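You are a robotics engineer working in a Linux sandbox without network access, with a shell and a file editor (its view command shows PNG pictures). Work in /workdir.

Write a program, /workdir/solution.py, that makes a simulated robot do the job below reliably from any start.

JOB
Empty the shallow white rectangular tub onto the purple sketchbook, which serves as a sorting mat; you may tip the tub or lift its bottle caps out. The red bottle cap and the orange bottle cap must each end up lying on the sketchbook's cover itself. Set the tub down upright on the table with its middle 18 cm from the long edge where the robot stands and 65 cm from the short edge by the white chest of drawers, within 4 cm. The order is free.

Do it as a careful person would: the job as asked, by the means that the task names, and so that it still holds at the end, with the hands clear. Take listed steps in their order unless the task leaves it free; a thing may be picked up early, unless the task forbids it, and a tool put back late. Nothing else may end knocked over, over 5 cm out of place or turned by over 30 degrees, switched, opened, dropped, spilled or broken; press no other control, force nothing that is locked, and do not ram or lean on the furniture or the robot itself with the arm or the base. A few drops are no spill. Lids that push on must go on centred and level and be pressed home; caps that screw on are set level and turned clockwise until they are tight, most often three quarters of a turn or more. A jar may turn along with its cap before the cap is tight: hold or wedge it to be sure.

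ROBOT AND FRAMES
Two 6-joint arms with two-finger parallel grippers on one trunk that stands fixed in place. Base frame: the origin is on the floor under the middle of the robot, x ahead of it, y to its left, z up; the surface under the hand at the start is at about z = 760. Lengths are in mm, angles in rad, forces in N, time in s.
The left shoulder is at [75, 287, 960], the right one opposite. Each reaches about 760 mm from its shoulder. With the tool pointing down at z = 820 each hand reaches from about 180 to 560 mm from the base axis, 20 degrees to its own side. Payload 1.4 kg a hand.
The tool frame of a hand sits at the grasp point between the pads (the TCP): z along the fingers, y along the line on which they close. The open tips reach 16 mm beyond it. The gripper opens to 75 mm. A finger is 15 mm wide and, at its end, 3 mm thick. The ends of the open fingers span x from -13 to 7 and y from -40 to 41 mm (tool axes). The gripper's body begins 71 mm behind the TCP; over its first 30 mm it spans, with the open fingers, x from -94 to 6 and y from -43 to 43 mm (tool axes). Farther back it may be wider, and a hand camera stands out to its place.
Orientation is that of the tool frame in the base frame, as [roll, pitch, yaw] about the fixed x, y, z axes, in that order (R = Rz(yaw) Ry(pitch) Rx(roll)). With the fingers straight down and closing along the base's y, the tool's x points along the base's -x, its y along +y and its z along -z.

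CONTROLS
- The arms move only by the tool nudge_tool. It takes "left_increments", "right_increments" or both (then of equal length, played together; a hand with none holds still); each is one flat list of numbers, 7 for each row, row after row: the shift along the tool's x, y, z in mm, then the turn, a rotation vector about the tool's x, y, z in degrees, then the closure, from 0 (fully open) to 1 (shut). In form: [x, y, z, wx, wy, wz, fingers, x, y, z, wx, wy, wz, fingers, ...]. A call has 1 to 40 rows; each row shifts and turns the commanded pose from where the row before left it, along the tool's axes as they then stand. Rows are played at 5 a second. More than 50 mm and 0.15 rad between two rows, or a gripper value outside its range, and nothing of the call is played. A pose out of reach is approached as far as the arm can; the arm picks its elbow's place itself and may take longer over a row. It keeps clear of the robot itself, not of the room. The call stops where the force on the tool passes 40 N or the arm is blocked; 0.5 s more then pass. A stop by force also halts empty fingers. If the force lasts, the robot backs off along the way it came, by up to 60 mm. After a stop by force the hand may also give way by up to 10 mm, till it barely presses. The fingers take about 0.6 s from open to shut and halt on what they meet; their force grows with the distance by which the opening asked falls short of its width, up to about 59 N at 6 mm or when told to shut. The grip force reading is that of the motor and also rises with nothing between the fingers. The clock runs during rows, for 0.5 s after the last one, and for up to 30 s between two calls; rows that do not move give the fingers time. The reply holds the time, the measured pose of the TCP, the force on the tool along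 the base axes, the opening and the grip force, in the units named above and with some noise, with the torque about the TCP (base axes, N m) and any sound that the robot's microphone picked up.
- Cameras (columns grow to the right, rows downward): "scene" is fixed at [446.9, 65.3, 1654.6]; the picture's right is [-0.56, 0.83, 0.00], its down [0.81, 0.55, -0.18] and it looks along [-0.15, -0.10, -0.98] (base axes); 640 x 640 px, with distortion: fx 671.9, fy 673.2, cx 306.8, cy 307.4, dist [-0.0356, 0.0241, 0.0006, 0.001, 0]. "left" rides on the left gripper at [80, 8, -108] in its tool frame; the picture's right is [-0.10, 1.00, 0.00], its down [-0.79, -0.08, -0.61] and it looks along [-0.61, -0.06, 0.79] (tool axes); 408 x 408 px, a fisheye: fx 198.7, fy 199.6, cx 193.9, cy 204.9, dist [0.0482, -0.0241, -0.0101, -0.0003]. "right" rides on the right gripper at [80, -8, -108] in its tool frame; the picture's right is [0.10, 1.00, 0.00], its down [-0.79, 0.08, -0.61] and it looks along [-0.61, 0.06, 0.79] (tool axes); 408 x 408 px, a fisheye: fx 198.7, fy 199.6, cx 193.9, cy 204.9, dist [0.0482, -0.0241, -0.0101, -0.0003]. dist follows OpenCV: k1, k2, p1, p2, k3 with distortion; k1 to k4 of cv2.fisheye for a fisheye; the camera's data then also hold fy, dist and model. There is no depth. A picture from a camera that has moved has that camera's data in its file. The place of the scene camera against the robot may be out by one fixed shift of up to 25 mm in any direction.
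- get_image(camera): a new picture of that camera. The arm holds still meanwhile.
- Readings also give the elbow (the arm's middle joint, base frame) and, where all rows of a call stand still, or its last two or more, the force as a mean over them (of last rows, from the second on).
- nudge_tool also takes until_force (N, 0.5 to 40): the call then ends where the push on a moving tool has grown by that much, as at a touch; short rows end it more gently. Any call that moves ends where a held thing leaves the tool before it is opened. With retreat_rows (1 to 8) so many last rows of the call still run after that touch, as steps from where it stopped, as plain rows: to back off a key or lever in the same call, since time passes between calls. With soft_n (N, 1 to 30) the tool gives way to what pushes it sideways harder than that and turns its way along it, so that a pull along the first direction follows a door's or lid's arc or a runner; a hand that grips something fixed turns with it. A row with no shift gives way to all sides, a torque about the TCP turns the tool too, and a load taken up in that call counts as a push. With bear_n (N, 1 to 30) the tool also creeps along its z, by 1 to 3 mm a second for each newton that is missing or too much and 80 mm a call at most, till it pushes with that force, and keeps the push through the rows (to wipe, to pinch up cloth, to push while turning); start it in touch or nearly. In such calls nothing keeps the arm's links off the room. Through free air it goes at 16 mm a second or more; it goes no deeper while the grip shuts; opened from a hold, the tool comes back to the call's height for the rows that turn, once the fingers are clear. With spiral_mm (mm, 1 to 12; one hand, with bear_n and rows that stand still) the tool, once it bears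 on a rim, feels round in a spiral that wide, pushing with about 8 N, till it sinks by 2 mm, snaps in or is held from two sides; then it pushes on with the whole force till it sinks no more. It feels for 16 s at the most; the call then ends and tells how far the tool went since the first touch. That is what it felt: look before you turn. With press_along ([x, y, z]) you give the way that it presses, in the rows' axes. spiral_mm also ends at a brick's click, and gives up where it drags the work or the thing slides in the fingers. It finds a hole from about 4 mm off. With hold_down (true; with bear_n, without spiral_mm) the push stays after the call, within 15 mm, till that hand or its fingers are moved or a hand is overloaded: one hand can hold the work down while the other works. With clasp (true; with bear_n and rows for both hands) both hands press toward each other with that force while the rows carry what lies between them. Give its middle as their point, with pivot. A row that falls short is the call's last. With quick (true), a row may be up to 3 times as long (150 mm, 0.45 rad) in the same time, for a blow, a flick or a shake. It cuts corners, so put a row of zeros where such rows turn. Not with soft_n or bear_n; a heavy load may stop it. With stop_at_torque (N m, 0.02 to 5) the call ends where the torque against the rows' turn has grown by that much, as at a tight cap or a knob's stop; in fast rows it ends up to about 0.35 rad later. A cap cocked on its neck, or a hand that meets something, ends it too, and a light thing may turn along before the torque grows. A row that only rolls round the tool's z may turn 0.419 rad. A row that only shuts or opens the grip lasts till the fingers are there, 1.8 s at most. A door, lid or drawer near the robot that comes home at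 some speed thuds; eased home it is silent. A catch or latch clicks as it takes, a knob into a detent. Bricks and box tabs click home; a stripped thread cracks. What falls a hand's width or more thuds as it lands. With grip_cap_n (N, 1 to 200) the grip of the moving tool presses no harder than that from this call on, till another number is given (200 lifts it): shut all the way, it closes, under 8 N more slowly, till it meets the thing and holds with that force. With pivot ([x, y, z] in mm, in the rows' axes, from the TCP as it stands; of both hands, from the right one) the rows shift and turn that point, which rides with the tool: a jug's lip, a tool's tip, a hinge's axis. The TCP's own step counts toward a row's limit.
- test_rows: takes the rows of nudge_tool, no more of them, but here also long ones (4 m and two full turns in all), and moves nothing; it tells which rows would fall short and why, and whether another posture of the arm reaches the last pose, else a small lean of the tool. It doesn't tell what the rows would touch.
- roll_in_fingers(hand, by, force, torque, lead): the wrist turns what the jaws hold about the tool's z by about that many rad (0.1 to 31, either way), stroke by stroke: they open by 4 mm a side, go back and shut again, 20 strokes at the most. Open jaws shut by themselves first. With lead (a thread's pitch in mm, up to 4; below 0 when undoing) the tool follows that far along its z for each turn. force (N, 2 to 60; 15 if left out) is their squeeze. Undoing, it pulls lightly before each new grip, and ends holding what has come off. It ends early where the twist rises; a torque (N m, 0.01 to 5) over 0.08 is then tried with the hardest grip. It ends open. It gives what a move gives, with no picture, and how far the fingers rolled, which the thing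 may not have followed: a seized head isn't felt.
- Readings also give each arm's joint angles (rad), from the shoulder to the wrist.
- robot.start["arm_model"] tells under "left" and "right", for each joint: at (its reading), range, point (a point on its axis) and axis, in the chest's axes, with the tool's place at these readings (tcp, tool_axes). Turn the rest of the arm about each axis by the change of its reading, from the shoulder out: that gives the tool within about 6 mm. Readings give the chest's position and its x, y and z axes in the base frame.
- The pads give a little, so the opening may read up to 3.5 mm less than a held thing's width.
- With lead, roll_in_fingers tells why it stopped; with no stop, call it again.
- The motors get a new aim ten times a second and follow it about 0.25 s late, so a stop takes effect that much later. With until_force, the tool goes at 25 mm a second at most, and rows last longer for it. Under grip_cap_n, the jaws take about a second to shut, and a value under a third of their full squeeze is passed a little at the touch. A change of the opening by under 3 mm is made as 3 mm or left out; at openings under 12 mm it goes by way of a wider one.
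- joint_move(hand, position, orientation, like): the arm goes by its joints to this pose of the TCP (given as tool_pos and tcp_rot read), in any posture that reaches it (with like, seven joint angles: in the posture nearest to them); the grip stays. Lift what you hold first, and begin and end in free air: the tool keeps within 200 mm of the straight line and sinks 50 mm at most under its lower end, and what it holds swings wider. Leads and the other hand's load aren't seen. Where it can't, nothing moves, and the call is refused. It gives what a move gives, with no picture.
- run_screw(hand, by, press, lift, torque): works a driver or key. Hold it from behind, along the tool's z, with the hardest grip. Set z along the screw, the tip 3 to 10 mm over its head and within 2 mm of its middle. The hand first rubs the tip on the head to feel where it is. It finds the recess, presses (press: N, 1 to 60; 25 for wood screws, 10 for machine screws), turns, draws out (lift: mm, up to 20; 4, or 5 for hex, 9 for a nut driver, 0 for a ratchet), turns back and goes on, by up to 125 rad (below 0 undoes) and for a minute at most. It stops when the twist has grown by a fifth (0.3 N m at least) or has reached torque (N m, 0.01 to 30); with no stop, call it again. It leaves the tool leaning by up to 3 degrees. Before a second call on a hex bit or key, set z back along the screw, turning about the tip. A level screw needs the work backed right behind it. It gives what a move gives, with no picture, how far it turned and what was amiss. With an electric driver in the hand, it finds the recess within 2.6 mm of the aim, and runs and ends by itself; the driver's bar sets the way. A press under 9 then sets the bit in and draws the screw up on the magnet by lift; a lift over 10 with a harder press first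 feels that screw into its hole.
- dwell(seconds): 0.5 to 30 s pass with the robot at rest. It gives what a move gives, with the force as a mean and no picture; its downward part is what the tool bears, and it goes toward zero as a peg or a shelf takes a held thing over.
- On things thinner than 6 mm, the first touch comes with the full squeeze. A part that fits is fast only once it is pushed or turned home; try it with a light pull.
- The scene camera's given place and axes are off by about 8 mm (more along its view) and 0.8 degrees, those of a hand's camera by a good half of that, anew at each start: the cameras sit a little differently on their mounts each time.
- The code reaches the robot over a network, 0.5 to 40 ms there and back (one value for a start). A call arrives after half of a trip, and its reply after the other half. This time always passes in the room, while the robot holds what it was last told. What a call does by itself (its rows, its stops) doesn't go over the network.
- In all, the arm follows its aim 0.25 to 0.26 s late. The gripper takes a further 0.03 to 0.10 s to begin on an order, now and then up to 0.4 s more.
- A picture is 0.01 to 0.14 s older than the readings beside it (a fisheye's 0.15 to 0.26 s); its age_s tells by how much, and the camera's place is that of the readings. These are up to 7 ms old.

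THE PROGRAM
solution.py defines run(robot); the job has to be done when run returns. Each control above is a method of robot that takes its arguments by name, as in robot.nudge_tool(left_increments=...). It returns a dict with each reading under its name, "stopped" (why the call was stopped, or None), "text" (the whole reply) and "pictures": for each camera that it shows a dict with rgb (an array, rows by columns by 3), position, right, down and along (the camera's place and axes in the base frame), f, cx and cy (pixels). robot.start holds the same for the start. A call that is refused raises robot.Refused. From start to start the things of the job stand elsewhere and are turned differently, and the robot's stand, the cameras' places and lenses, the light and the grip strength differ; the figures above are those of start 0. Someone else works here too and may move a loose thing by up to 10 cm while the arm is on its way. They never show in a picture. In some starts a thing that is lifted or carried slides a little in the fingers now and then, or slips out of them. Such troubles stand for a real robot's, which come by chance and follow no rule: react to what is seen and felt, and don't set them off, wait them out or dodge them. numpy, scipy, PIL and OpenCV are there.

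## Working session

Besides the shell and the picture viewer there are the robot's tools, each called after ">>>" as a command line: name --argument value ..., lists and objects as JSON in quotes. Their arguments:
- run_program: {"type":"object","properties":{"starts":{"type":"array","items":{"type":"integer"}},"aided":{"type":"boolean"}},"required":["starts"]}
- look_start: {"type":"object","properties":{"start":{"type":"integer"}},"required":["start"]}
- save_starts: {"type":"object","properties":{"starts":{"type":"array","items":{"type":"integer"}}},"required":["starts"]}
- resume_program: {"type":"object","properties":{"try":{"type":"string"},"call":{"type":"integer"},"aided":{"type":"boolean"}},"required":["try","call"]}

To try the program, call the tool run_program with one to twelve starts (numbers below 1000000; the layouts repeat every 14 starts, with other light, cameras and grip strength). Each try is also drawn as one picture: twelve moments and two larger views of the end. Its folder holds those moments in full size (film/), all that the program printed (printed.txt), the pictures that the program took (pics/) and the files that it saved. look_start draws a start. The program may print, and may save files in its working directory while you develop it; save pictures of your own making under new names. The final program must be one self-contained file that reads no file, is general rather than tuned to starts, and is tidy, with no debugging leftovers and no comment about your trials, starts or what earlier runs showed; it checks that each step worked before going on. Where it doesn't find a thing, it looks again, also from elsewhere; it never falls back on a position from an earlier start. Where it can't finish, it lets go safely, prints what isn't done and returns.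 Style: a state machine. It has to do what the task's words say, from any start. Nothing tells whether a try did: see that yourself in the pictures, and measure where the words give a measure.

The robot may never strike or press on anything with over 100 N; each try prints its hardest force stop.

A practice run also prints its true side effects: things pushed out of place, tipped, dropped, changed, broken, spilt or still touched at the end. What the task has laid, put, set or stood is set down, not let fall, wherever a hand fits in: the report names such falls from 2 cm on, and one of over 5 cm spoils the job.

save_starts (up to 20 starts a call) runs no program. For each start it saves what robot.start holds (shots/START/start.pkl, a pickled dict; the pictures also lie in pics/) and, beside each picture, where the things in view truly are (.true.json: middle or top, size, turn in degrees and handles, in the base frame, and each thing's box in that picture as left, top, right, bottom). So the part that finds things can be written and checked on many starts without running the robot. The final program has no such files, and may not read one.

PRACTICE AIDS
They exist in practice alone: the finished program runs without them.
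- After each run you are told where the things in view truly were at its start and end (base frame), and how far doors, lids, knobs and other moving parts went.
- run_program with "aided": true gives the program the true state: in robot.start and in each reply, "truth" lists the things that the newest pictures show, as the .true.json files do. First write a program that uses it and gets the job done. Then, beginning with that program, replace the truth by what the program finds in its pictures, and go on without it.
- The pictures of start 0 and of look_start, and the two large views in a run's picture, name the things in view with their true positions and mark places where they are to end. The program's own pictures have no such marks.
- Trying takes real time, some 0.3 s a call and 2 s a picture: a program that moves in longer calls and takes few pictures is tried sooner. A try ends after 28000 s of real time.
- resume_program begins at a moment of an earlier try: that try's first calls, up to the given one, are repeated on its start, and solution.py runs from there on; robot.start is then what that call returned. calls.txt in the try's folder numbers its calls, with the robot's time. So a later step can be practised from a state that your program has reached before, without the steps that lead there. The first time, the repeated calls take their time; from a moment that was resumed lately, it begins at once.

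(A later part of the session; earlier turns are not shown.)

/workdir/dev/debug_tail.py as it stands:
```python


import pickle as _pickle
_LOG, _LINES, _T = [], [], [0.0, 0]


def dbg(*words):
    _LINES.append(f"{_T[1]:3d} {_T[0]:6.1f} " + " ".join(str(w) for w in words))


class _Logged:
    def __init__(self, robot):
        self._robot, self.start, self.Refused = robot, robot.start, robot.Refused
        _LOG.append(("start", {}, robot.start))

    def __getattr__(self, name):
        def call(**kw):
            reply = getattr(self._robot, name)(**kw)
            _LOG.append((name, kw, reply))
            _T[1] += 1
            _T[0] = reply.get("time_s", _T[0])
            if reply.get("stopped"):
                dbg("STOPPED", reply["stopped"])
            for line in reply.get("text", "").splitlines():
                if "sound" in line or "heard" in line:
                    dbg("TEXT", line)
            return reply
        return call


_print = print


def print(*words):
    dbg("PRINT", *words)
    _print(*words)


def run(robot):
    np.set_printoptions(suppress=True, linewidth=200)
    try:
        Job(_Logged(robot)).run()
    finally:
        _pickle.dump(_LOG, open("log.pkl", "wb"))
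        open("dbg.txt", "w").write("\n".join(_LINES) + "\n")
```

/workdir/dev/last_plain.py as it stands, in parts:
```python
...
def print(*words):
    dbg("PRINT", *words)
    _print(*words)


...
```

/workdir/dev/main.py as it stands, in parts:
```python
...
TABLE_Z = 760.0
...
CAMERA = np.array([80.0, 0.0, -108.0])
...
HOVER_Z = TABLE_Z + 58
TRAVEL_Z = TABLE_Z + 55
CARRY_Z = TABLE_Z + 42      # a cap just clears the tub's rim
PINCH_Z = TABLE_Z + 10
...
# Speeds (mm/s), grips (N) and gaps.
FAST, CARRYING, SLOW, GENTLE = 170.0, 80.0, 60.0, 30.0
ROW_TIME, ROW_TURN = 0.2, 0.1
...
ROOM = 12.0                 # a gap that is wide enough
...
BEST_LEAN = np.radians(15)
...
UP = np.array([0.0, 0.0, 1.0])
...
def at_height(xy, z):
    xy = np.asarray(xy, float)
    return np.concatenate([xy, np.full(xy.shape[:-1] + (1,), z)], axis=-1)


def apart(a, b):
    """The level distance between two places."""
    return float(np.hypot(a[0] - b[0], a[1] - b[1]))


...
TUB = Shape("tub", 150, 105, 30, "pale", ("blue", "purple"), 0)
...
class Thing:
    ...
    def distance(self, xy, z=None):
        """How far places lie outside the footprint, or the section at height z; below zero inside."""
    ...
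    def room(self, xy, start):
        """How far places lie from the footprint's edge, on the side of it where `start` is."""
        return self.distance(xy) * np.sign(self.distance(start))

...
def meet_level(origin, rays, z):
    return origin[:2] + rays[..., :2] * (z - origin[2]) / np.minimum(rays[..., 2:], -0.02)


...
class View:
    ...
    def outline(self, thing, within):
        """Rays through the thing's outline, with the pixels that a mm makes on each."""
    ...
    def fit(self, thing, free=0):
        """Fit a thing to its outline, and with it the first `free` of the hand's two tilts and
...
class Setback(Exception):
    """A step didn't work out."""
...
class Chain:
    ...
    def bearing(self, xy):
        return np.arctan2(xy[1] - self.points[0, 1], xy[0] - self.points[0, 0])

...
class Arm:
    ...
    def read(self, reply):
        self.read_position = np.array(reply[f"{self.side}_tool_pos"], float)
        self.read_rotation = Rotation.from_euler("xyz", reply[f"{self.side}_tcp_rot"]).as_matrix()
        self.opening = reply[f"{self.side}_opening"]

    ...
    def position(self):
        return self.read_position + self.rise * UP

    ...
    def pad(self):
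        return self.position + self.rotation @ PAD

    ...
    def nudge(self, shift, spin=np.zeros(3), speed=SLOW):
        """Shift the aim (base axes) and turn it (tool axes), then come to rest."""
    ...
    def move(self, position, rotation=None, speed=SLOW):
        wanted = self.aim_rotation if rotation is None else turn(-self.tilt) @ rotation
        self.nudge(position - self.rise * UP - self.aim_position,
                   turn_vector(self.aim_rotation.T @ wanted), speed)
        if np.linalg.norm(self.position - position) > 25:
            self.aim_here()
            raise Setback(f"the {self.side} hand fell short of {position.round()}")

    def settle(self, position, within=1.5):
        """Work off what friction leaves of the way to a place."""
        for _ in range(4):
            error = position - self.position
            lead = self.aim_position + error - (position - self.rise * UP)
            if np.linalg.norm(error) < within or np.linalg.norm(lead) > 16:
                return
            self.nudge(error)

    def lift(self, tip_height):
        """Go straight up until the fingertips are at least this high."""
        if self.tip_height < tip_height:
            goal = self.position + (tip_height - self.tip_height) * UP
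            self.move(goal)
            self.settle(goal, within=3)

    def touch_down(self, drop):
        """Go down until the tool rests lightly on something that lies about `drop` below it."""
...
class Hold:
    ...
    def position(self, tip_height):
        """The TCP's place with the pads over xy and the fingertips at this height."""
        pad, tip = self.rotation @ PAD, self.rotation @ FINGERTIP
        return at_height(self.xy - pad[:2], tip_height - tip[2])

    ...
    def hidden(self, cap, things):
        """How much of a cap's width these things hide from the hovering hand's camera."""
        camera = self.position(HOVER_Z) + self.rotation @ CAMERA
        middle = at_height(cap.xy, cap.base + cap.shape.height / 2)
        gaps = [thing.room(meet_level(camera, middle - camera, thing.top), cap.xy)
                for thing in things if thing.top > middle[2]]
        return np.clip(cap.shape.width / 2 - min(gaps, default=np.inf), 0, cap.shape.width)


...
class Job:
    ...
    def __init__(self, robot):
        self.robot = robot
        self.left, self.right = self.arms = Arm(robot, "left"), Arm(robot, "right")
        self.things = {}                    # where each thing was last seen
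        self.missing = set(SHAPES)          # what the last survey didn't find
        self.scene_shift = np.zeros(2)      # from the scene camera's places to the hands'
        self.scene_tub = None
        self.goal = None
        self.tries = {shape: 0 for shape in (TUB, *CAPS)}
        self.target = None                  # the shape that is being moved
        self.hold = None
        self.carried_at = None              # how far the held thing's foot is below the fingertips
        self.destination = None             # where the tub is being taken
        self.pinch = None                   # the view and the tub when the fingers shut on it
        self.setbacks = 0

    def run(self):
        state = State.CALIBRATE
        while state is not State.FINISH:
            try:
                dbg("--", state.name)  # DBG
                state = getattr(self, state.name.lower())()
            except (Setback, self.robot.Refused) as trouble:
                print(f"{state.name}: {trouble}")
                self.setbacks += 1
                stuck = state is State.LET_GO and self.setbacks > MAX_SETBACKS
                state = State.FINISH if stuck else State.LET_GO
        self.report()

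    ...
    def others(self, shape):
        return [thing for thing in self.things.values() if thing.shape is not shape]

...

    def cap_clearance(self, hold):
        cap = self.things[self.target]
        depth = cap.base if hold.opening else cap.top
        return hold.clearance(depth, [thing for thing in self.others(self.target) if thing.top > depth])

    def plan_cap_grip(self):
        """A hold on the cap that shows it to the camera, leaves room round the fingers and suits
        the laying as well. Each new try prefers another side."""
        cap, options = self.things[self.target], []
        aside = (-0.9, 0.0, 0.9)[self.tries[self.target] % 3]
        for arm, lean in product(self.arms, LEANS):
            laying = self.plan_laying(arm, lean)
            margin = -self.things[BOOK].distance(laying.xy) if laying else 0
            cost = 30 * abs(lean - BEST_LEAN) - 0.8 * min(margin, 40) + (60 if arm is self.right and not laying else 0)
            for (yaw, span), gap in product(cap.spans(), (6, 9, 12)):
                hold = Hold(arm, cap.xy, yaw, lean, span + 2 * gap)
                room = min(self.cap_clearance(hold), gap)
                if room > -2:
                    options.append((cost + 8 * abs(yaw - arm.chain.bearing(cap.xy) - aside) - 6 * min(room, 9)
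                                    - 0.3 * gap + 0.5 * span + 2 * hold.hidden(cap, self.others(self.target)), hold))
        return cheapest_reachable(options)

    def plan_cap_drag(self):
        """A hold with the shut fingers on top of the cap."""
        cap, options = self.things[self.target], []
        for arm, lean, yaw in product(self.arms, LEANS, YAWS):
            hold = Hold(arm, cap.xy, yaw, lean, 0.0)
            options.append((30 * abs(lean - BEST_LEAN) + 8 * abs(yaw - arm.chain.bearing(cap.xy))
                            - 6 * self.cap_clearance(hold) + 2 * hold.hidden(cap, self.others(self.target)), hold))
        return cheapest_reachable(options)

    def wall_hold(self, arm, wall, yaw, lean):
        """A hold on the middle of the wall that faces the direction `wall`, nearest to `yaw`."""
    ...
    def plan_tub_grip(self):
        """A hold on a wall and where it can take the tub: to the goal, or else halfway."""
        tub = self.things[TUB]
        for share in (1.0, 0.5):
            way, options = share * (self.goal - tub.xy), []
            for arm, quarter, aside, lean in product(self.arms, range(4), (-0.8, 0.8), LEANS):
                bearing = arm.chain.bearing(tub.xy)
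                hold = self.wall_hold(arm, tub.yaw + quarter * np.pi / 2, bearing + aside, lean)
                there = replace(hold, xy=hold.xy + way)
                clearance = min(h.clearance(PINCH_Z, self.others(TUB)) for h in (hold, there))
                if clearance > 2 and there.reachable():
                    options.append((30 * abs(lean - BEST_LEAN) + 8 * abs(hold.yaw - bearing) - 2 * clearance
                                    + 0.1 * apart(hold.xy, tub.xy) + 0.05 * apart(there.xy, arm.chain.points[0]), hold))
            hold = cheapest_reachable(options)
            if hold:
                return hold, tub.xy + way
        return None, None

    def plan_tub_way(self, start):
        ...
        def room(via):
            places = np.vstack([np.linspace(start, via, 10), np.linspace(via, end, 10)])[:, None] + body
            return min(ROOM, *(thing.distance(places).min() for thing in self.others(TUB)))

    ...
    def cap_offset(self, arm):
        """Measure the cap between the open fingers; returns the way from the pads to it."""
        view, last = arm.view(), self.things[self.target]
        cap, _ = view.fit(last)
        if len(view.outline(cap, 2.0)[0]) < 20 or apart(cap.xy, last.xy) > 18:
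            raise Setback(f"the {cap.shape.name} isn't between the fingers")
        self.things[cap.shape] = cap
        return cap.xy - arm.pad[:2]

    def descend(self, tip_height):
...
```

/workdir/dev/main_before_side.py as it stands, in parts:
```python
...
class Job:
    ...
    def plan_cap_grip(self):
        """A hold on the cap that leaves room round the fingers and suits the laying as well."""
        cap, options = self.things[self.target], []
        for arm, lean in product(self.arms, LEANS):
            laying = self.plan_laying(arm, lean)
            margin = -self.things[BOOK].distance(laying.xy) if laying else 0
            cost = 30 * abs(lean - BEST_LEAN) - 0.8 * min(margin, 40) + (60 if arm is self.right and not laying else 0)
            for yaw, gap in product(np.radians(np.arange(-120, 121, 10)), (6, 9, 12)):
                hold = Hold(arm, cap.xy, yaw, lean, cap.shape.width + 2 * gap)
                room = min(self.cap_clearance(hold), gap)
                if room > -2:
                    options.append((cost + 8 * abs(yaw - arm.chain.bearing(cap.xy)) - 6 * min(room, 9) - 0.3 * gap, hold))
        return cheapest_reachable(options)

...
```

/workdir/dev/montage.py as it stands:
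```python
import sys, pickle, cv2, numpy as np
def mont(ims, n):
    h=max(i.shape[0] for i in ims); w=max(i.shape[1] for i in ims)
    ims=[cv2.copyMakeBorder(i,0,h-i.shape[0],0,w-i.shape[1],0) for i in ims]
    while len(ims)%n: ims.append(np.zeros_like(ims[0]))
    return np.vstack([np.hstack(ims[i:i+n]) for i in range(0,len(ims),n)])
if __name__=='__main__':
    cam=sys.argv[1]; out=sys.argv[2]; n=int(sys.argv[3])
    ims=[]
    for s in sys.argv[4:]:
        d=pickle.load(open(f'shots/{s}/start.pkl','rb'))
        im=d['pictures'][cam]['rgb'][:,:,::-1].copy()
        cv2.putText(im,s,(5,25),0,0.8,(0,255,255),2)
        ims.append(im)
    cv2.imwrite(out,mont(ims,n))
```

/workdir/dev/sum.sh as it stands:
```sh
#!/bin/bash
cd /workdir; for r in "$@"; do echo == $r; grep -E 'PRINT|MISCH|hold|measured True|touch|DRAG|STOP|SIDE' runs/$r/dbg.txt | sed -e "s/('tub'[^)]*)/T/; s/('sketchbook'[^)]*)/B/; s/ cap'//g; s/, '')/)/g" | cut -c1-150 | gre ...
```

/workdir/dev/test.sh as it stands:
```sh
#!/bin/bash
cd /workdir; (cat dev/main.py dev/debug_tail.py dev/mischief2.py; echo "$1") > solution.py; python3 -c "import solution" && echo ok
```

```bash
cd /workdir && cat runs/010_start5/dbg.txt | cut -c1-190 | head -150
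```

```text
  0    0.0 -- CALIBRATE
  1    0.9        l aim [369.6 205.8 973.7] read-aim [0.1 0.1 0. ] tip 957.7 open 75.0 F [0.9, 1.3, 0.0]
  2    2.9        l aim [320. 330. 835.] read-aim [ 0.7 -0.6  3.9] tip 822.8 open 75.0 F [0.7, -0.5, 1.6]
  4    3.9        r aim [321.1 -88.3 947. ] read-aim [0.1 0.  0. ] tip 931.0 open 75.0 F [-0.3, 0.2, -1.2]
  5    6.3        r aim [ 320. -330.  835.] read-aim [0.  1.9 4.6] tip 823.6 open 75.0 F [1.2, 0.7, 1.2]
  6    6.3 -- MEASURE_TABLE
  8    8.1        l aim [311.4 473.6 820. ] read-aim [ 0.9 -1.7  1.6] tip 805.6 open 75.0 F [-2.6, -2.7, 0.8]
 11   10.2        r aim [ 320.  -144.7  820. ] read-aim [-0.5  1.3  3.1] tip 807.1 open 75.0 F [-2.7, -1.9, 0.8]
 12   10.2 PRINT the tub's place is at [ 458. -145.]
 12   10.2 -- SURVEY
 13   11.2        l aim [312.3 471.9 831. ] read-aim [-1.7 -2.2 -4.2] tip 810.9 open 75.0 F [-0.7, 0.5, -1.1]
 14   12.1        l aim [314.  474.1 835.2] read-aim [-0.5 -1.4 -3.7] tip 815.6 open 75.0 F [-0.4, 0.2, -1.2]
 15   14.1        l aim [260. 340. 950.] read-aim [-1.4  1.3 -3.5] tip 930.6 open 75.0 F [1.1, 1.4, -2.4]
 16   15.0        r aim [ 319.5 -143.4  831. ] read-aim [-2.4 -0.9 -3.4] tip 811.7 open 75.0 F [-0.8, -1.0, -1.4]
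 17   16.0        r aim [ 321.9 -142.5  834.5] read-aim [-2.5 -1.2 -3.5] tip 815.1 open 75.0 F [-0.5, 0.2, -1.6]
 18   18.1        r aim [ 260. -340.  950.] read-aim [ 1.4 -1.4 -3.9] tip 930.2 open 75.0 F [0.1, 0.0, -1.9]
 19   18.1    measured False [('red cap', [428.3, 114.0], 0, 760.0), ('orange cap', [438.7, 52.5], 0, 760.0)] [0. 0. 0.] 0.0
 19   18.1    measured False [('tub', [439.6, 81.6], 90, 760.0), ('sketchbook', [611.9, 108.9], 93, 760.0), ('red cap', [428.4, 113.8], 0, 762.0), ('orange cap', [438.8, 52.6], 0, 762.0)] [0
 19   18.1 -- APPROACH_CAP
 19   18.1    hold left [428. 114.] 0 15 48
 20   23.7        l aim [425.3 113.8 835.3] read-aim [0.8 0.5 1.6] tip 819.6 open 75.0 F [-1.0, 0.8, 0.7]
 21   24.9        l aim [425.3 113.8 835.3] read-aim [0.7 0.6 0.6] tip 818.6 open 48.0 F [-3.7, 2.6, -0.2]
 22   24.9    measured True [('tub', [429.8, 73.2], 91, 760.0), ('red cap', [417.3, 103.2], 0, 762.0), ('orange cap', [429.6, 43.6], 0, 762.0)] [1.3 1.2 0. ] -2.1
 22   24.9    hold left [417. 103.] 0 15 48
 23   28.3        l aim [414.2 103.2 837.4] read-aim [ 0.3  0.1 -6.7] tip 811.4 open 48.0 F [5.0, -1.7, -0.6]
 24   28.3    measured True [('tub', [429.7, 73.1], 91, 760.0), ('red cap', [417.2, 103.0], 0, 762.0), ('orange cap', [429.4, 43.3], 0, 762.0)] [1.5 1.2 0. ] -2.6
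 24   28.3 -- GRIP_CAP
 25   29.8        l aim [414.1 103.  829.9] read-aim [ 1.9 -0.  -2.9] tip 807.1 open 48.0 F [0.0, -0.1, 1.0]
 26   31.1        l aim [414.1 103.  793.9] read-aim [ 3.9 -0.3  4.5] tip 778.5 open 48.0 F [0.3, -0.4, 2.5]
 28   32.1        l aim [408.5 104.6 793.9] read-aim [ 0.8  1.8 -2.5] tip 771.5 open 48.0 F [2.7, -1.0, -1.0]
 29   33.5        l aim [408.5 104.6 777.9] read-aim [ 3.7 -0.9  4.1] tip 762.1 open 48.0 F [-1.5, 0.5, 1.5]
 30   34.4        l aim [408.5 104.6 773.9] read-aim [ 3.8 -0.5  7.3] tip 761.3 open 48.0 F [-1.4, 1.7, 4.1]
 31   35.4        l aim [408.5 104.6 769.9] read-aim [ 4.  -0.8 11.1] tip 761.1 open 48.0 F [-0.7, 1.8, 4.8]
 32   36.3        l aim [408.5 104.6 776. ] read-aim [ 4.1 -0.6  5.4] tip 761.5 open 48.0 F [-0.5, 0.2, 2.3]
 33   36.3 touch -0.5 offset [ 0.8 -0.6 -0.2]
 34   39.1        l aim [408.5 104.6 776. ] read-aim [ 4.5 -1.1  5.2] tip 761.8 open 29.5 F [2.0, -1.1, 3.0]
 34   39.1 -- CARRY_CAP
 35   40.7        l aim [413.  103.5 821.4] read-aim [-2.1  1.1 -6.4] tip 795.7 open 29.5 F [-0.3, 1.1, -1.7]
 36   41.6        l aim [415.1 102.4 827.8] read-aim [-1.8  1.1 -6.9] tip 801.6 open 29.5 F [-1.1, 0.4, -2.6]
 36   41.6    laying True [567. 163.] -15 15
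 36   41.6 MISCHIEF slip at [504.3, 136.4, 827.3]
 37   48.7        l aim [564.2 163.8 821.4] read-aim [ 1.9 -1.7  6.2] tip 808.2 open 0.0 F [7.2, -3.0, 0.2]
 38   48.7    measured True [('sketchbook', [602.4, 103.6], 95, 760.0)] [0.4 0.8 0. ] -2.1
 38   48.7 -- LAY_CAP
 38   48.7 PRINT LAY_CAP: the red cap isn't in the fingers
 38   48.7 -- LET_GO
 39   50.1        l aim [564.2 163.8 821.4] read-aim [-0.1 -1.4  4.9] tip 806.9 open 16.0 F [-6.5, 1.1, -0.4]
 40   51.3        l aim [564.1 162.4 834.4] read-aim [ 0.  -1.1  2.9] tip 817.9 open 16.0 F [-6.3, 1.8, -0.5]
 41   52.2        l aim [564.1 163.5 831.5] read-aim [ 1.8 -1.5  6.4] tip 818.5 open 16.0 F [-0.3, -0.5, 1.6]
 42   53.2        l aim [562.3 163.9 828. ] read-aim [-1.1 -1.1 -0.6] tip 808.0 open 16.0 F [4.2, -1.6, -0.4]
 43   54.1        l aim [565.2 163.5 835. ] read-aim [ 0.3 -1.9  3.3] tip 818.9 open 16.0 F [-4.7, 1.4, -0.6]
 44   55.1        l aim [563.8 164.3 831.2] read-aim [ 1.4 -2.4  4. ] tip 815.8 open 16.0 F [1.8, -0.9, 0.9]
 45   58.0        l aim [260.  340.  952.1] read-aim [ 0.2 -1.2 -1.6] tip 932.3 open 16.0 F [1.8, -0.4, 0.6]
 45   58.0 -- SURVEY
 46   58.0    measured False [('tub', [427.1, 82.4], 90, 760.0), ('sketchbook', [602.0, 100.5], 93, 760.0), ('red cap', [497.8, 133.3], 0, 760.0), ('orange cap', [426.0, 51.3], 0, 762.0)] [0
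 46   58.0 -- APPROACH_CAP
 46   58.0    hold left [498. 133.] 0 8 54
 47   63.4        l aim [496.1 133.3 836.9] read-aim [-0.8  0.3  8.6] tip 826.5 open 16.0 F [-2.1, 1.9, -0.3]
 48   64.6        l aim [496.1 133.3 836.9] read-aim [-0.9  0.5  7. ] tip 825.0 open 54.0 F [-6.1, 2.1, 0.2]
 49   64.6    measured True [('tub', [427.3, 82.9], 91, 760.0), ('sketchbook', [596.4, 107.3], 95, 760.0)] [1.1 1.7 0. ] -2.7
 49   64.6 PRINT APPROACH_CAP: the red cap isn't under the hand
 49   64.6 -- LET_GO
 50   67.8        l aim [260.  340.  952.7] read-aim [ 2.5 -0.9 -1. ] tip 933.0 open 54.0 F [2.4, 0.0, 1.2]
 50   67.8 -- SURVEY
 51   67.8    measured False [('tub', [427.3, 82.9], 90, 760.0), ('sketchbook', [602.3, 101.0], 93, 760.0), ('red cap', [498.0, 133.8], 0, 760.0), ('orange cap', [426.2, 51.8], 0, 762.0)] [0
 51   67.8 -- APPROACH_CAP
 51   67.8    hold left [498. 134.] 0 8 54
 52   73.2        l aim [496.3 133.8 837.5] read-aim [-0.6 -0.1  0.9] tip 818.8 open 54.0 F [-5.7, 2.3, -1.3]
 53   73.2    measured True [('tub', [427.7, 82.6], 91, 760.0), ('sketchbook', [597.1, 101.8], 95, 760.0)] [0.8 1.5 0. ] -3.0
 53   73.2 PRINT APPROACH_CAP: the red cap isn't under the hand
 53   73.2 -- LET_GO
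 54   76.4        l aim [260. 340. 953.] read-aim [ 4.1 -0.1  1.5] tip 935.5 open 54.0 F [2.0, -1.0, 0.6]
 54   76.4 -- SURVEY
 55   76.4    measured False [('tub', [427.7, 82.6], 90, 760.0), ('sketchbook', [602.5, 100.7], 93, 760.0), ('red cap', [498.3, 133.5], 0, 760.0), ('orange cap', [426.6, 51.5], 0, 762.0)] [0
 55   76.4 -- APPROACH_CAP
 55   76.4    hold left [498. 134.] 0 8 54
 56   81.8        l aim [496.7 133.5 837.8] read-aim [2.4 1.6 3.7] tip 821.6 open 54.0 F [-11.0, 5.7, -0.3]
 57   81.8    measured True [('tub', [428.1, 82.2], 91, 760.0), ('sketchbook', [597.3, 106.6], 95, 760.0)] [0.8 1.5 0. ] -2.5
 57   81.8 PRINT APPROACH_CAP: the red cap isn't under the hand
 57   81.8 -- LET_GO
 58   85.1        l aim [260.  340.  952.5] read-aim [ 1.9 -0.8  0.2] tip 934.2 open 54.0 F [0.7, -0.8, -0.4]
 58   85.1 -- SURVEY
 59   85.1    measured False [('tub', [428.1, 82.2], 90, 760.0), ('sketchbook', [602.9, 100.3], 93, 760.0), ('red cap', [498.6, 133.2], 0, 760.0), ('orange cap', [426.9, 51.1], 0, 762.0)] [0
 59   85.1 -- APPROACH_CAP
 59   85.1    hold left [499. 133.] 0 8 54
 60   90.5        l aim [496.9 133.2 837.3] read-aim [ 2.6 -1.7  3.7] tip 821.7 open 54.0 F [-6.7, 3.8, -0.6]
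 61   90.5    measured True [('tub', [428.1, 82.4], 91, 760.0), ('sketchbook', [597.3, 105.9], 95, 760.0)] [0.8 1.4 0. ] -2.8
 61   90.5 PRINT APPROACH_CAP: the red cap isn't under the hand
 61   90.5 -- LET_GO
 62   93.7        l aim [260.  340.  952.8] read-aim [ 2.7 -0.8  1. ] tip 935.0 open 54.0 F [4.0, -0.6, 1.5]
 62   93.7 -- SURVEY
 63   93.7    measured False [('tub', [428.1, 82.4], 90, 760.0), ('sketchbook', [603.0, 100.4], 93, 760.0), ('red cap', [498.7, 133.3], 0, 760.0), ('orange cap', [427.0, 51.3], 0, 762.0)] [0
 63   93.7 -- APPROACH_CAP
 63   93.7    hold left [499. 133.] 0 8 54
 64   99.1        l aim [497.  133.3 837.7] read-aim [-0.8  2.3  5.2] tip 823.2 open 54.0 F [-6.1, 1.9, 0.0]
 65   99.1    measured True [('tub', [427.6, 82.3], 91, 760.0), ('sketchbook', [596.5, 106.5], 95, 760.0)] [0.7 1.6 0. ] -3.2
 65   99.1 PRINT APPROACH_CAP: the red cap isn't under the hand
 65   99.1 -- LET_GO
 66  102.3        l aim [260.  340.  953.2] read-aim [2.3 0.1 0.3] tip 934.3 open 54.0 F [2.8, -0.7, 1.2]
 66  102.3 -- SURVEY
 67  102.3    measured False [('tub', [427.6, 82.3], 90, 760.0), ('sketchbook', [602.3, 100.4], 93, 760.0), ('red cap', [498.1, 133.2], 0, 760.0), ('orange cap', [426.4, 51.2], 0, 762.0)] [0
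 67  102.3 -- APPROACH_CAP
 67  102.3    hold left [426.  51.] -70 15 55
 68  108.1        l aim [425.4  54.2 838.4] read-aim [-0.2  0.2  1.9] tip 819.9 open 54.0 F [-4.2, 3.2, 0.3]
 69  108.1    measured True [('tub', [423.6, 81.8], 91, 760.0), ('orange cap', [423.9, 49.8], 0, 762.0)] [1.5 1.3 0. ] -3.7
 69  108.1 -- GRIP_CAP
 70  109.5        l aim [422.9  52.7 830.9] read-aim [ 3.5 -2.2  5.6] tip 815.5 open 54.0 F [-0.9, -0.5, 1.9]
 71  110.5        l aim [419.4  55.  821.4] read-aim [ 2.  -0.8  4. ] tip 804.5 open 54.0 F [-0.4, 0.0, 0.8]
 72  111.6        l aim [422.9  52.7 799.9] read-aim [ 3.2 -1.3  6.8] tip 785.8 open 54.0 F [-1.8, 0.6, 1.9]
 74  112.6        l aim [419.4  55.9 799.9] read-aim [ 3.2 -1.4  2.4] tip 781.4 open 54.0 F [1.6, -1.3, 0.9]
 75  114.2        l aim [419.4  55.9 778.9] read-aim [ 3.2 -2.1  7. ] tip 764.9 open 54.0 F [0.7, 0.4, 2.0]
 76  115.1        l aim [419.4  55.9 774.9] read-aim [ 3.6 -2.1  7.4] tip 761.3 open 54.0 F [-0.3, 1.0, 2.0]
 77  116.1        l aim [419.4  55.9 770.9] read-aim [ 3.8 -1.8 10.9] tip 760.8 open 54.0 F [-0.9, 0.5, 5.3]
 78  117.0        l aim [419.4  55.9 776.8] read-aim [ 3.8 -1.9  5.5] tip 761.3 open 54.0 F [-3.3, 2.2, 1.4]
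 79  117.0 touch -0.7 offset [ 0.1 -0.2 -0. ]
 80  120.2        l aim [419.4  55.9 776.8] read-aim [ 3.8 -2.6  5.4] tip 761.9 open 30.2 F [-2.3, 0.6, 2.6]
 80  120.2 -- CARRY_CAP
 81  121.8        l aim [423.2  53.3 822.3] read-aim [-0.8  1.4 -7.3] tip 794.7 open 30.2 F [-1.4, 0.3, -1.7]
 82  122.7        l aim [424.   51.9 829.6] read-aim [-1.5  0.8 -7.7] tip 801.7 open 30.2 F [0.1, 0.6, -3.6]
 82  122.7    laying True [563. 162.] -15 15
 82  122.7 MISCHIEF slip at [473.5, 91.6, 831.1]
 83  130.2        l aim [560.5 163.1 822.3] read-aim [-2.1  0.1  5.3] tip 807.3 open 0.0 F [-3.8, 0.2, 0.5]
 84  130.2    measured True [('sketchbook', [601.9, 104.8], 95, 760.0)] [0.1 0.8 0. ] -3.0
 84  130.2 -- LAY_CAP
 84  130.2 PRINT LAY_CAP: the orange cap isn't in the fingers
 84  130.2 -- LET_GO
 85  131.7        l aim [560.5 163.1 822.3] read-aim [-2.5  0.3  5.4] tip 807.4 open 16.0 F [-6.8, 2.1, 0.7]
 86  132.8        l aim [558.  163.4 835.3] read-aim [-2.6  0.4 -1.9] tip 813.1 open 16.0 F [-1.6, -0.6, -0.7]
 87  133.7        l aim [560.6 163.  837.3] read-aim [-1.6  0.1  4.3] tip 821.3 open 16.0 F [-7.2, 1.6, -1.2]
 88  134.7        l aim [559.6 163.3 831. ] read-aim [-0.2 -0.4  7.2] tip 817.9 open 16.0 F [2.1, -0.7, 1.3]
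 89  135.6        l aim [558.2 163.8 828.1] read-aim [-0.5  0.1  4.6] tip 812.4 open 16.0 F [0.9, -1.1, 0.8]
 90  138.6        l aim [260. 340. 953.] read-aim [-0.2  0.   2.2] tip 936.1 open 16.0 F [2.4, 0.1, 1.1]
 90  138.6 -- SURVEY
 91  138.6    measured False [('tub', [430.8, 84.7], 91, 760.0), ('sketchbook', [598.5, 99.9], 93, 760.0), ('red cap', [498.7, 133.3], 0, 760.0), ('orange cap', [424.8, 85.8], 0, 762.0)] [0.
 91  138.6 -- APPROACH_CAP
 91  138.6    hold left [425.  86.] -30 15 55
 92  143.9        l aim [422.2  87.3 838.3] read-aim [-2.3  4.9  5.4] tip 823.4 open 16.0 F [-3.7, 2.5, 0.0]
 93  145.1        l aim [422.2  87.3 838.3] read-aim [-2.2  3.9  5.5] tip 823.5 open 55.0 F [-2.9, 1.9, 0.4]
 94  145.1    measured True [('tub', [433.1, 86.4], 92, 760.0), ('orange cap', [427.1, 85.4], 0, 762.0)] [2.  1.1 0. ] -2.4
 94  145.1 -- GRIP_CAP
 95  147.0        l aim [424.5  87.  829.6] read-aim [-0.3  1.   7.5] tip 817.4 open 55.0 F [-3.0, 0.0, 1.3]
 96  147.9        l aim [424.7  85.9 818.2] read-aim [0.3 0.7 8. ] tip 806.5 open 55.0 F [-0.1, -0.4, 2.8]
 97  149.1        l aim [424.5  87.  798.6] read-aim [1.4 0.1 7.7] tip 786.6 open 55.0 F [-0.7, 0.2, 0.7]
 99  150.1        l aim [423.5  88.2 798.6] read-aim [0.9 0.  6. ] tip 784.9 open 55.0 F [0.4, -0.5, 1.0]
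100  151.6        l aim [423.5  88.2 777.7] read-aim [0.1 0.4 7.1] tip 765.1 open 55.0 F [-1.3, -0.5, 1.4]
101  152.6        l aim [423.5  88.2 773.7] read-aim [ 0.3 -0.4  8.1] tip 762.1 open 55.0 F [-0.9, -0.2, 1.8]
102  153.5        l aim [423.5  88.2 769.7] read-aim [ 0.3 -0.5 11.7] tip 761.7 open 55.0 F [-1.0, 1.3, 4.9]
103  154.5        l aim [423.5  88.2 776.4] read-aim [ 0.3 -0.6  5.5] tip 762.2 open 55.0 F [-1.6, 0.5, 2.2]
104  154.5 touch 0.2 offset [ 0.4  0.7 -0.1]
105  157.5        l aim [423.5  88.2 776.4] read-aim [ 0.1 -0.8  5.6] tip 762.1 open 30.5 F [1.2, -0.8, 1.4]
```

```bash
cd /workdir && dev/sum.sh 018_start12 | head -70; cat dev/show.py
```

```text
== 018_start12
 16   11.7 PRINT the tub's place is at [ 407. -207.]
 24   19.9    hold right [327.  32.] 90 15 34.0
 27   28.0    measured True [T, ('red, [366.4, 72.1], 0, 762.0), ('orange, [381.3, 13.5], 0, 762.0)] [-2.7  1.4  0. ] -2.1
 48   52.2    measured True [T] [-1.5  2.9  0. ] -0.2
 50   56.9    hold left [ 397. -175.] -100 35 48
 53   65.1    measured True [T, ('red, [399.3, -171.2], 0, 762.0), ('orange, [408.1, -236.2], 0, 762.0)] [-1.6 -4.1  0. ] 3.0
 53   65.1    hold left [ 399. -171.] -90 35 48
 55   68.2    measured True [T, ('red, [399.3, -171.1], 0, 762.0), ('orange, [408.3, -232.7], 0, 762.0)] [-0.6 -4.2  0. ] 2.2
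 65   77.1 PRINT GRIP_CAP: the red cap isn't between the fingers
 70   84.9    hold right [ 406. -239.] 0 15 49
 73   92.7    measured True [T, ('red, [392.7, -188.8], 0, 762.0), ('orange, [403.4, -245.2], 0, 762.0)] [1.  0.9 0. ] -1.5
 83  101.6 touch -1.0 offset [ 0.6  0.2 -0.2]
 90  115.0 laid orange cap [365. -11. 769.] touch 2.9 margin -163.0
 95  121.9    hold left [ 397. -189.] -90 35 48
 97  128.7    measured True [T, ('red, [401.7, -178.5], 0, 762.0)] [-1.6 -3.8  0. ] 2.9
111  141.3 PRINT GRIP_CAP: the red cap isn't between the fingers
118  151.2    hold left [368.  -6.] 10 15 55
121  158.2    measured True [('orange, [366.8, -7.8], 0, 760.0)] [-0.6 -4.2  0. ] 2.9
131  167.3 touch 1.1 offset [ 2.6 -0.3 -0.7]
136  177.0    measured True [B] [ 5.2 -6.6  0. ] 1.8
141  182.9 laid orange cap [571. 163. 778.] touch -2.3 margin 49.0
146  189.6    hold left [ 400. -184.] -100 35 54
149  197.8    measured True [T] [-0.6 -3.9  0. ] 1.8
149  197.8 PRINT APPROACH_CAP: the red cap isn't under the hand
151  203.0    hold left [ 401. -184.] -90 35 48
154  211.1    measured True [T, ('red, [402.2, -176.9], 0, 762.0)] [-0.8 -3.5  0. ] 2.6
166  221.9 PRINT GRIP_CAP: the red cap isn't between the fingers
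173  231.6    hold left [ 401. -184.] -90 35 54
176  239.5    measured True [T, ('red, [403.6, -177.7], 0, 762.0)] [-0.7 -4.3  0. ] 2.8
187  249.3 PRINT GRIP_CAP: the red cap isn't between the fingers
194  259.6    hold left [ 402. -185.] -90 35 48
197  267.1    measured True [T, ('red, [403.4, -179.3], 0, 762.0)] [-0.4 -3.5  0. ] 2.5
208  278.6 PRINT GRIP_CAP: the fingers don't get down beside the red cap
215  288.4    hold left [ 398. -183.] -90 35 48
217  294.7    measured True [T, ('red, [401.5, -177.4], 0, 762.0)] [-0.6 -4.8  0. ] 2.8
227  303.4 PRINT GRIP_CAP: the red cap isn't between the fingers
230  309.3    hold left [ 400. -187.] -90 35 48
232  315.9    measured True [T, ('red, [401.5, -181.4], 0, 762.0)] [-0.8 -3.7  0. ] 2.7
237  320.6 PRINT GRIP_CAP: the red cap isn't between the fingers
240  326.3    hold left [ 399. -188.] -90 35 48
242  332.9    measured True [T, ('red, [402.9, -182.8], 0, 762.0)] [-1.1 -4.6  0. ] 4.0
252  341.7 PRINT GRIP_CAP: the red cap isn't between the fingers
258  350.7    hold left [ 402. -191.] -80 35 42
261  358.7    measured True [T, ('red, [402.8, -184.7], 0, 762.0)] [-1.  -4.7  0. ] 3.2
274  370.3 PRINT GRIP_CAP: the red cap isn't between the fingers
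277  376.1    hold right [ 412. -297.] 1 15 34.0
280  381.3    measured True [T] [0.6 0.7 0. ] -0.9
301  402.1    measured True [T] [0.  1.1 0. ] -0.7
303  404.5 PRINT NOT DONE: the red cap isn't seen lying on the sketchbook
import sys, pickle, cv2, numpy as np
sys.path.insert(0,'/workdir/dev')
from montage import mont
# usage: show.py ncols run:call run:call ...
ims=[]; cache={}
for a in sys.argv[2:]:
    run,call=a.split(':')
    if run not in cache: cache[run]=pickle.load(open(f'/workdir/runs/{run}/log.pkl','rb'))
    for c in call.split(','):
        c=int(c)
        while cache[run][c][0]!='get_image': c-=1
        name,kw,rep=cache[run][c]
        im=list(rep['pictures'].values())[0]['rgb'][:,:,::-1].copy()
        if im.shape[0]!=408: im=cv2.resize(im,(408,408),interpolation=cv2.INTER_AREA)
        cv2.putText(im,f'{run[4:]}:{c}',(3,14),0,0.5,(0,255,255),1)
        ims.append(im)
cv2.imwrite('/tmp/m.png',mont(ims,int(sys.argv[1])))
```

```bash
cd /workdir && cp dev/main.py dev/main_v18.py && python3 - <<'EOF'
import re
p='dev/main.py'; s=open(p).read()
def rep(a,b):
    global s
    assert s.count(a)==1,(s.count(a),a)
    s=s.replace(a,b)
rep("CARRY_Z = TABLE_Z + 42      # a cap just clears the tub's rim","CARRY_Z = TABLE_Z + 47      # a cap clears the tub's rim even when the arm sags")
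rep("FAST, CARRYING, SLOW, GENTLE = 170.0, 80.0, 60.0, 30.0","FAST, CARRYING, SLOW, GENTLE, CREEPING = 170.0, 80.0, 60.0, 30.0, 8.0")
rep('''        """Work off what friction leaves of the way to a place."""''','''        """Work off what friction leaves of the way to a place, too slowly for the arm to swing."""''')
rep('''                return
            self.nudge(error)
''','''                return
            self.nudge(error, speed=CREEPING)
''')
rep('''        if self.tip_height < tip_height:
            goal = self.position + (tip_height - self.tip_height) * UP
            self.move(goal)
            self.settle(goal, within=3)
''','''        if self.tip_height < tip_height:
            self.move(self.position + (tip_height - self.tip_height) * UP)
        for _ in range(3):
            if self.tip_height < tip_height - 3:
                self.nudge((tip_height - self.tip_height) * UP, speed=2 * CREEPING)
''')
rep('''        """How much of a cap's width these things hide from the hovering hand's camera."""
        camera = self.position(HOVER_Z) + self.rotation @ CAMERA
        middle = at_height(cap.xy, cap.base + cap.shape.height / 2)
        gaps = [thing.room(meet_level(camera, middle - camera, thing.top), cap.xy)
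                for thing in things if thing.top > middle[2]]
        return np.clip(cap.shape.width / 2 - min(gaps, default=np.inf), 0, cap.shape.width)
''','''        """How much of a cap's top these things hide from the camera when the fingers are round it."""
        camera = self.position(cap.base) + self.rotation @ CAMERA
        sight = at_height(cap.xy, cap.top) - camera
        gaps = [thing.room(meet_level(camera, sight, thing.top), cap.xy) for thing in things if thing.top > cap.top]
        return np.clip(cap.shape.width / 2 - min(gaps, default=np.inf), 0, cap.shape.width)

    def resembles(self, other):
        return self.arm is other.arm and apart(self.xy, other.xy) < 25 and abs(self.yaw - other.yaw) < 0.6
''')
rep('''        self.setbacks = 0

''','''        self.failed_holds = []
        self.setbacks = 0

''')
rep('''        the laying as well. Each new try prefers another side."""
        cap, options = self.things[self.target], []
        aside = (-0.9, 0.0, 0.9)[self.tries[self.target] % 3]
''','''        the laying as well."""
        cap, options = self.things[self.target], []
''')
rep('''            cost = 30 * abs(lean - BEST_LEAN) - 0.8 * min(margin, 40) + (60 if arm is self.right and not laying else 0)
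''','''            cost = (60 if arm is self.right and not laying else 0) - 0.8 * min(margin, 40)
''')
rep('''                    options.append((cost + 8 * abs(yaw - arm.chain.bearing(cap.xy) - aside) - 6 * min(room, 9)
                                    - 0.3 * gap + 0.5 * span + 2 * hold.hidden(cap, self.others(self.target)), hold))
''','''                    options.append((cost + self.cap_hold_cost(hold) - 6 * min(room, 9) - 0.3 * gap + 0.5 * span, hold))
''')
rep('''            options.append((30 * abs(lean - BEST_LEAN) + 8 * abs(yaw - arm.chain.bearing(cap.xy))
                            - 6 * self.cap_clearance(hold) + 2 * hold.hidden(cap, self.others(self.target)), hold))
''','''            options.append((self.cap_hold_cost(hold) - 6 * self.cap_clearance(hold), hold))
''')
rep('''    def cap_clearance(self, hold):
''','''    def hold_cost(self, hold):
        """What speaks against a hold: an awkward posture, and that its like has failed before."""
        return (30 * abs(hold.lean - BEST_LEAN) + 8 * abs(hold.yaw - hold.arm.chain.bearing(hold.xy))
                + 30 * sum(map(hold.resembles, self.failed_holds)))

    def cap_hidden(self, hold):
        return hold.hidden(self.things[self.target], self.others(self.target))

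    def cap_clearance(self, hold):
''')
s=s.replace("self.cap_hold_cost(hold)","self.hold_cost(hold) + 2 * self.cap_hidden(hold)")
rep('''                    options.append((cost + self.hold_cost(hold) + 2 * self.cap_hidden(hold) - 6 * min(room, 9) - 0.3 * gap + 0.5 * span, hold))
''','''                    options.append((cost + self.hold_cost(hold) + 2 * self.cap_hidden(hold)
                                    - 6 * min(room, 9) - 0.3 * gap + 0.5 * span, hold))
''')
rep('''                    options.append((30 * abs(lean - BEST_LEAN) + 8 * abs(hold.yaw - bearing) - 2 * clearance
                                    + 0.1 * apart(hold.xy, tub.xy) + 0.05 * apart(there.xy, arm.chain.points[0]), hold))
''','''                    options.append((self.hold_cost(hold) - 2 * clearance + 0.1 * apart(hold.xy, tub.xy)
                                    + 0.05 * apart(there.xy, arm.chain.points[0]), hold))
''')
rep('''                bearing = arm.chain.bearing(tub.xy)
                hold = self.wall_hold(arm, tub.yaw + quarter * np.pi / 2, bearing + aside, lean)
''','''                hold = self.wall_hold(arm, tub.yaw + quarter * np.pi / 2, arm.chain.bearing(tub.xy) + aside, lean)
''')
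rep("return min(ROOM, *(thing.distance(places).min() for thing in self.others(TUB)))","return min([ROOM] + [thing.distance(places).min() for thing in self.others(TUB)])")
rep('''        """Measure the cap between the open fingers; returns the way from the pads to it."""
        view, last = arm.view(), self.things[self.target]
        cap, _ = view.fit(last)
        if len(view.outline(cap, 2.0)[0]) < 20 or apart(cap.xy, last.xy) > 18:
            raise Setback(f"the {cap.shape.name} isn't between the fingers")
        self.things[cap.shape] = cap
        return cap.xy - arm.pad[:2]
''','''        """The way from the pads to the cap, which is measured anew unless the tub's wall hides it."""
        view, last = arm.view(), self.things[self.target]
        cap, _ = view.fit(last)
        if len(view.outline(cap, 2.0)[0]) >= 20 and apart(cap.xy, last.xy) < 18:
            self.things[self.target] = cap
        elif self.cap_hidden(self.hold) < self.target.width / 2:
            raise Setback(f"the {self.target.name} isn't between the fingers")
        return self.things[self.target].xy - arm.pad[:2]
''')
rep('''            except (Setback, self.robot.Refused) as trouble:
                print(f"{state.name}: {trouble}")
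                self.setbacks += 1
''','''            except (Setback, self.robot.Refused) as trouble:
                print(f"{state.name}: {trouble}")
                self.setbacks += 1
                if self.hold is not None:
                    self.failed_holds.append(self.hold)
''')
open(p,'w').write(s)
EOF
dev/test.sh 'TUB_FIRST=True'
```

```text
ok
```

>>> run_program --starts '[8,12]' --aided true

```text
start 8: the program ran to its end; ended at 212 s after 161 calls; force stops 0; side effects: none; picture: runs/019_start8/film.png
truly, at the start (base frame, mm): bottle cap middle [420.0, 60.0, 768.0], turned -90.0 degrees; sketchbook middle [616.0, 54.0, 766.0], turned 94.0 degrees; bottle cap middle [430.0, 0.0, 770.0], turned -90.0 degrees; cap tub middle [430.0, 30.0, 775.0], turned -90.0 degrees; craft table top [680.0, -300.0, 760.0], turned -90.0 degrees; bottle cap middle [620.0, -100.0, 766.0], turned -90.0 degrees; violet paint jar middle [655.0, -317.0, 779.0], turned -98.0 degrees; paint jar lid middle [690.0, -85.0, 765.0], turned -70.0 degrees; grass painting middle [661.0, -301.0, 760.0], its own corners [[587.0, -197.0, 760.0], [590.0, -408.0, 760.0], [738.0, -405.0, 760.0], [737.0, -195.0, 760.0]], 100% lying open; wide flat paintbrush middle [613.0, -421.0, 794.0], turned 66.0 degrees; mixing cup middle [633.0, -387.0, 775.0], turned -90.0 degrees; paint jar lid middle [765.0, -115.0, 794.0], turned -80.0 degrees; postcard-size canvas board middle [615.0, 325.0, 762.0], turned -95.0 degrees; white paint jar middle [765.0, -115.0, 779.0], turned -80.0 degrees
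truly, at the end (base frame, mm): bottle cap middle [568.0, 25.0, 779.0], turned -77.0 degrees; sketchbook middle [616.0, 54.0, 766.0], turned 94.0 degrees; bottle cap middle [567.0, 90.0, 781.0], turned -146.0 degrees; cap tub middle [455.0, -195.0, 775.0], turned -92.0 degrees; craft table top [680.0, -300.0, 760.0], turned -90.0 degrees; wide flat paintbrush middle [613.0, -421.0, 794.0], turned 66.0 degrees; postcard-size canvas board middle [615.0, 325.0, 762.0], turned -95.0 degrees; mixing cup middle [633.0, -387.0, 775.0], turned -90.0 degrees; violet paint jar middle [655.0, -317.0, 779.0], turned -98.0 degrees; grass painting middle [661.0, -301.0, 760.0], its own corners [[587.0, -197.0, 760.0], [590.0, -408.0, 760.0], [738.0, -405.0, 760.0], [737.0, -195.0, 760.0]], 100% lying open
truly, parts that move: desk fan speed dial turns from 0 (shut) to 120 (open) degrees: 0 at the start, 0 to 0 on the way, 0 at the end
the tub's place is at [ 458. -198.]
GRIP_CAP: the orange cap isn't in the fingers
done: both caps lie on the sketchbook, the tub stands 4 mm from its place

start 12: the program ran to its end; ended at 188 s after 141 calls; force stops 0; side effects: none; picture: runs/019_start12/film.png
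truly, at the start (base frame, mm): bottle cap middle [370.0, 60.0, 768.0], turned -90.0 degrees; sketchbook middle [597.0, 101.0, 766.0], turned 1.0 degrees; bottle cap middle [380.0, 0.0, 770.0], turned -90.0 degrees; cap tub middle [380.0, 30.0, 775.0], turned -90.0 degrees; craft table top [630.0, -300.0, 760.0], turned -90.0 degrees; bottle cap middle [570.0, -100.0, 766.0], turned -90.0 degrees; postcard-size canvas board middle [565.0, 325.0, 762.0], turned -95.0 degrees; paint jar lid middle [640.0, -85.0, 765.0], turned -70.0 degrees; violet paint jar middle [605.0, -317.0, 779.0], turned -98.0 degrees; grass painting middle [611.0, -301.0, 760.0], its own corners [[537.0, -197.0, 760.0], [540.0, -408.0, 760.0], [688.0, -405.0, 760.0], [687.0, -195.0, 760.0]], 100% lying open; wide flat paintbrush middle [563.0, -421.0, 794.0], turned 66.0 degrees; mixing cup middle [583.0, -387.0, 775.0], turned -90.0 degrees; paint jar lid middle [715.0, -115.0, 794.0], turned -80.0 degrees
truly, at the end (base frame, mm): bottle cap middle [593.0, 54.0, 779.0], turned -157.0 degrees; sketchbook middle [597.0, 101.0, 766.0], turned 1.0 degrees; bottle cap middle [563.0, 23.0, 781.0], turned 9.0 degrees; cap tub middle [430.0, -208.0, 775.0], turned -92.0 degrees; craft table top [630.0, -300.0, 760.0], turned -90.0 degrees; wide flat paintbrush middle [563.0, -421.0, 794.0], turned 66.0 degrees; postcard-size canvas board middle [565.0, 325.0, 762.0], turned -95.0 degrees; mixing cup middle [583.0, -387.0, 775.0], turned -90.0 degrees; violet paint jar middle [605.0, -317.0, 779.0], turned -98.0 degrees; grass painting middle [611.0, -301.0, 760.0], its own corners [[537.0, -197.0, 760.0], [540.0, -408.0, 760.0], [688.0, -405.0, 760.0], [687.0, -195.0, 760.0]], 100% lying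 open; bottle cap middle [570.0, -100.0, 766.0], turned -90.0 degrees; pen drawer middle [454.0, 80.0, 656.0], slid to 0.0 (shut 0.0, open 320.0); sketch pen middle [670.0, 346.0, 765.0], turned 5.0 degrees
truly, parts that move: pen drawer slides from 0 (shut) to 320 (open) mm: 0 at the start, 0 to 0 on the way, 0 at the end; desk fan speed dial turns from 0 (shut) to 120 (open) degrees: 0 at the start, 0 to 0 on the way, 0 at the end
the tub's place is at [ 407. -207.]
GRIP_CAP: the orange cap isn't in the fingers
done: both caps lie on the sketchbook, the tub stands 15 mm from its place
```

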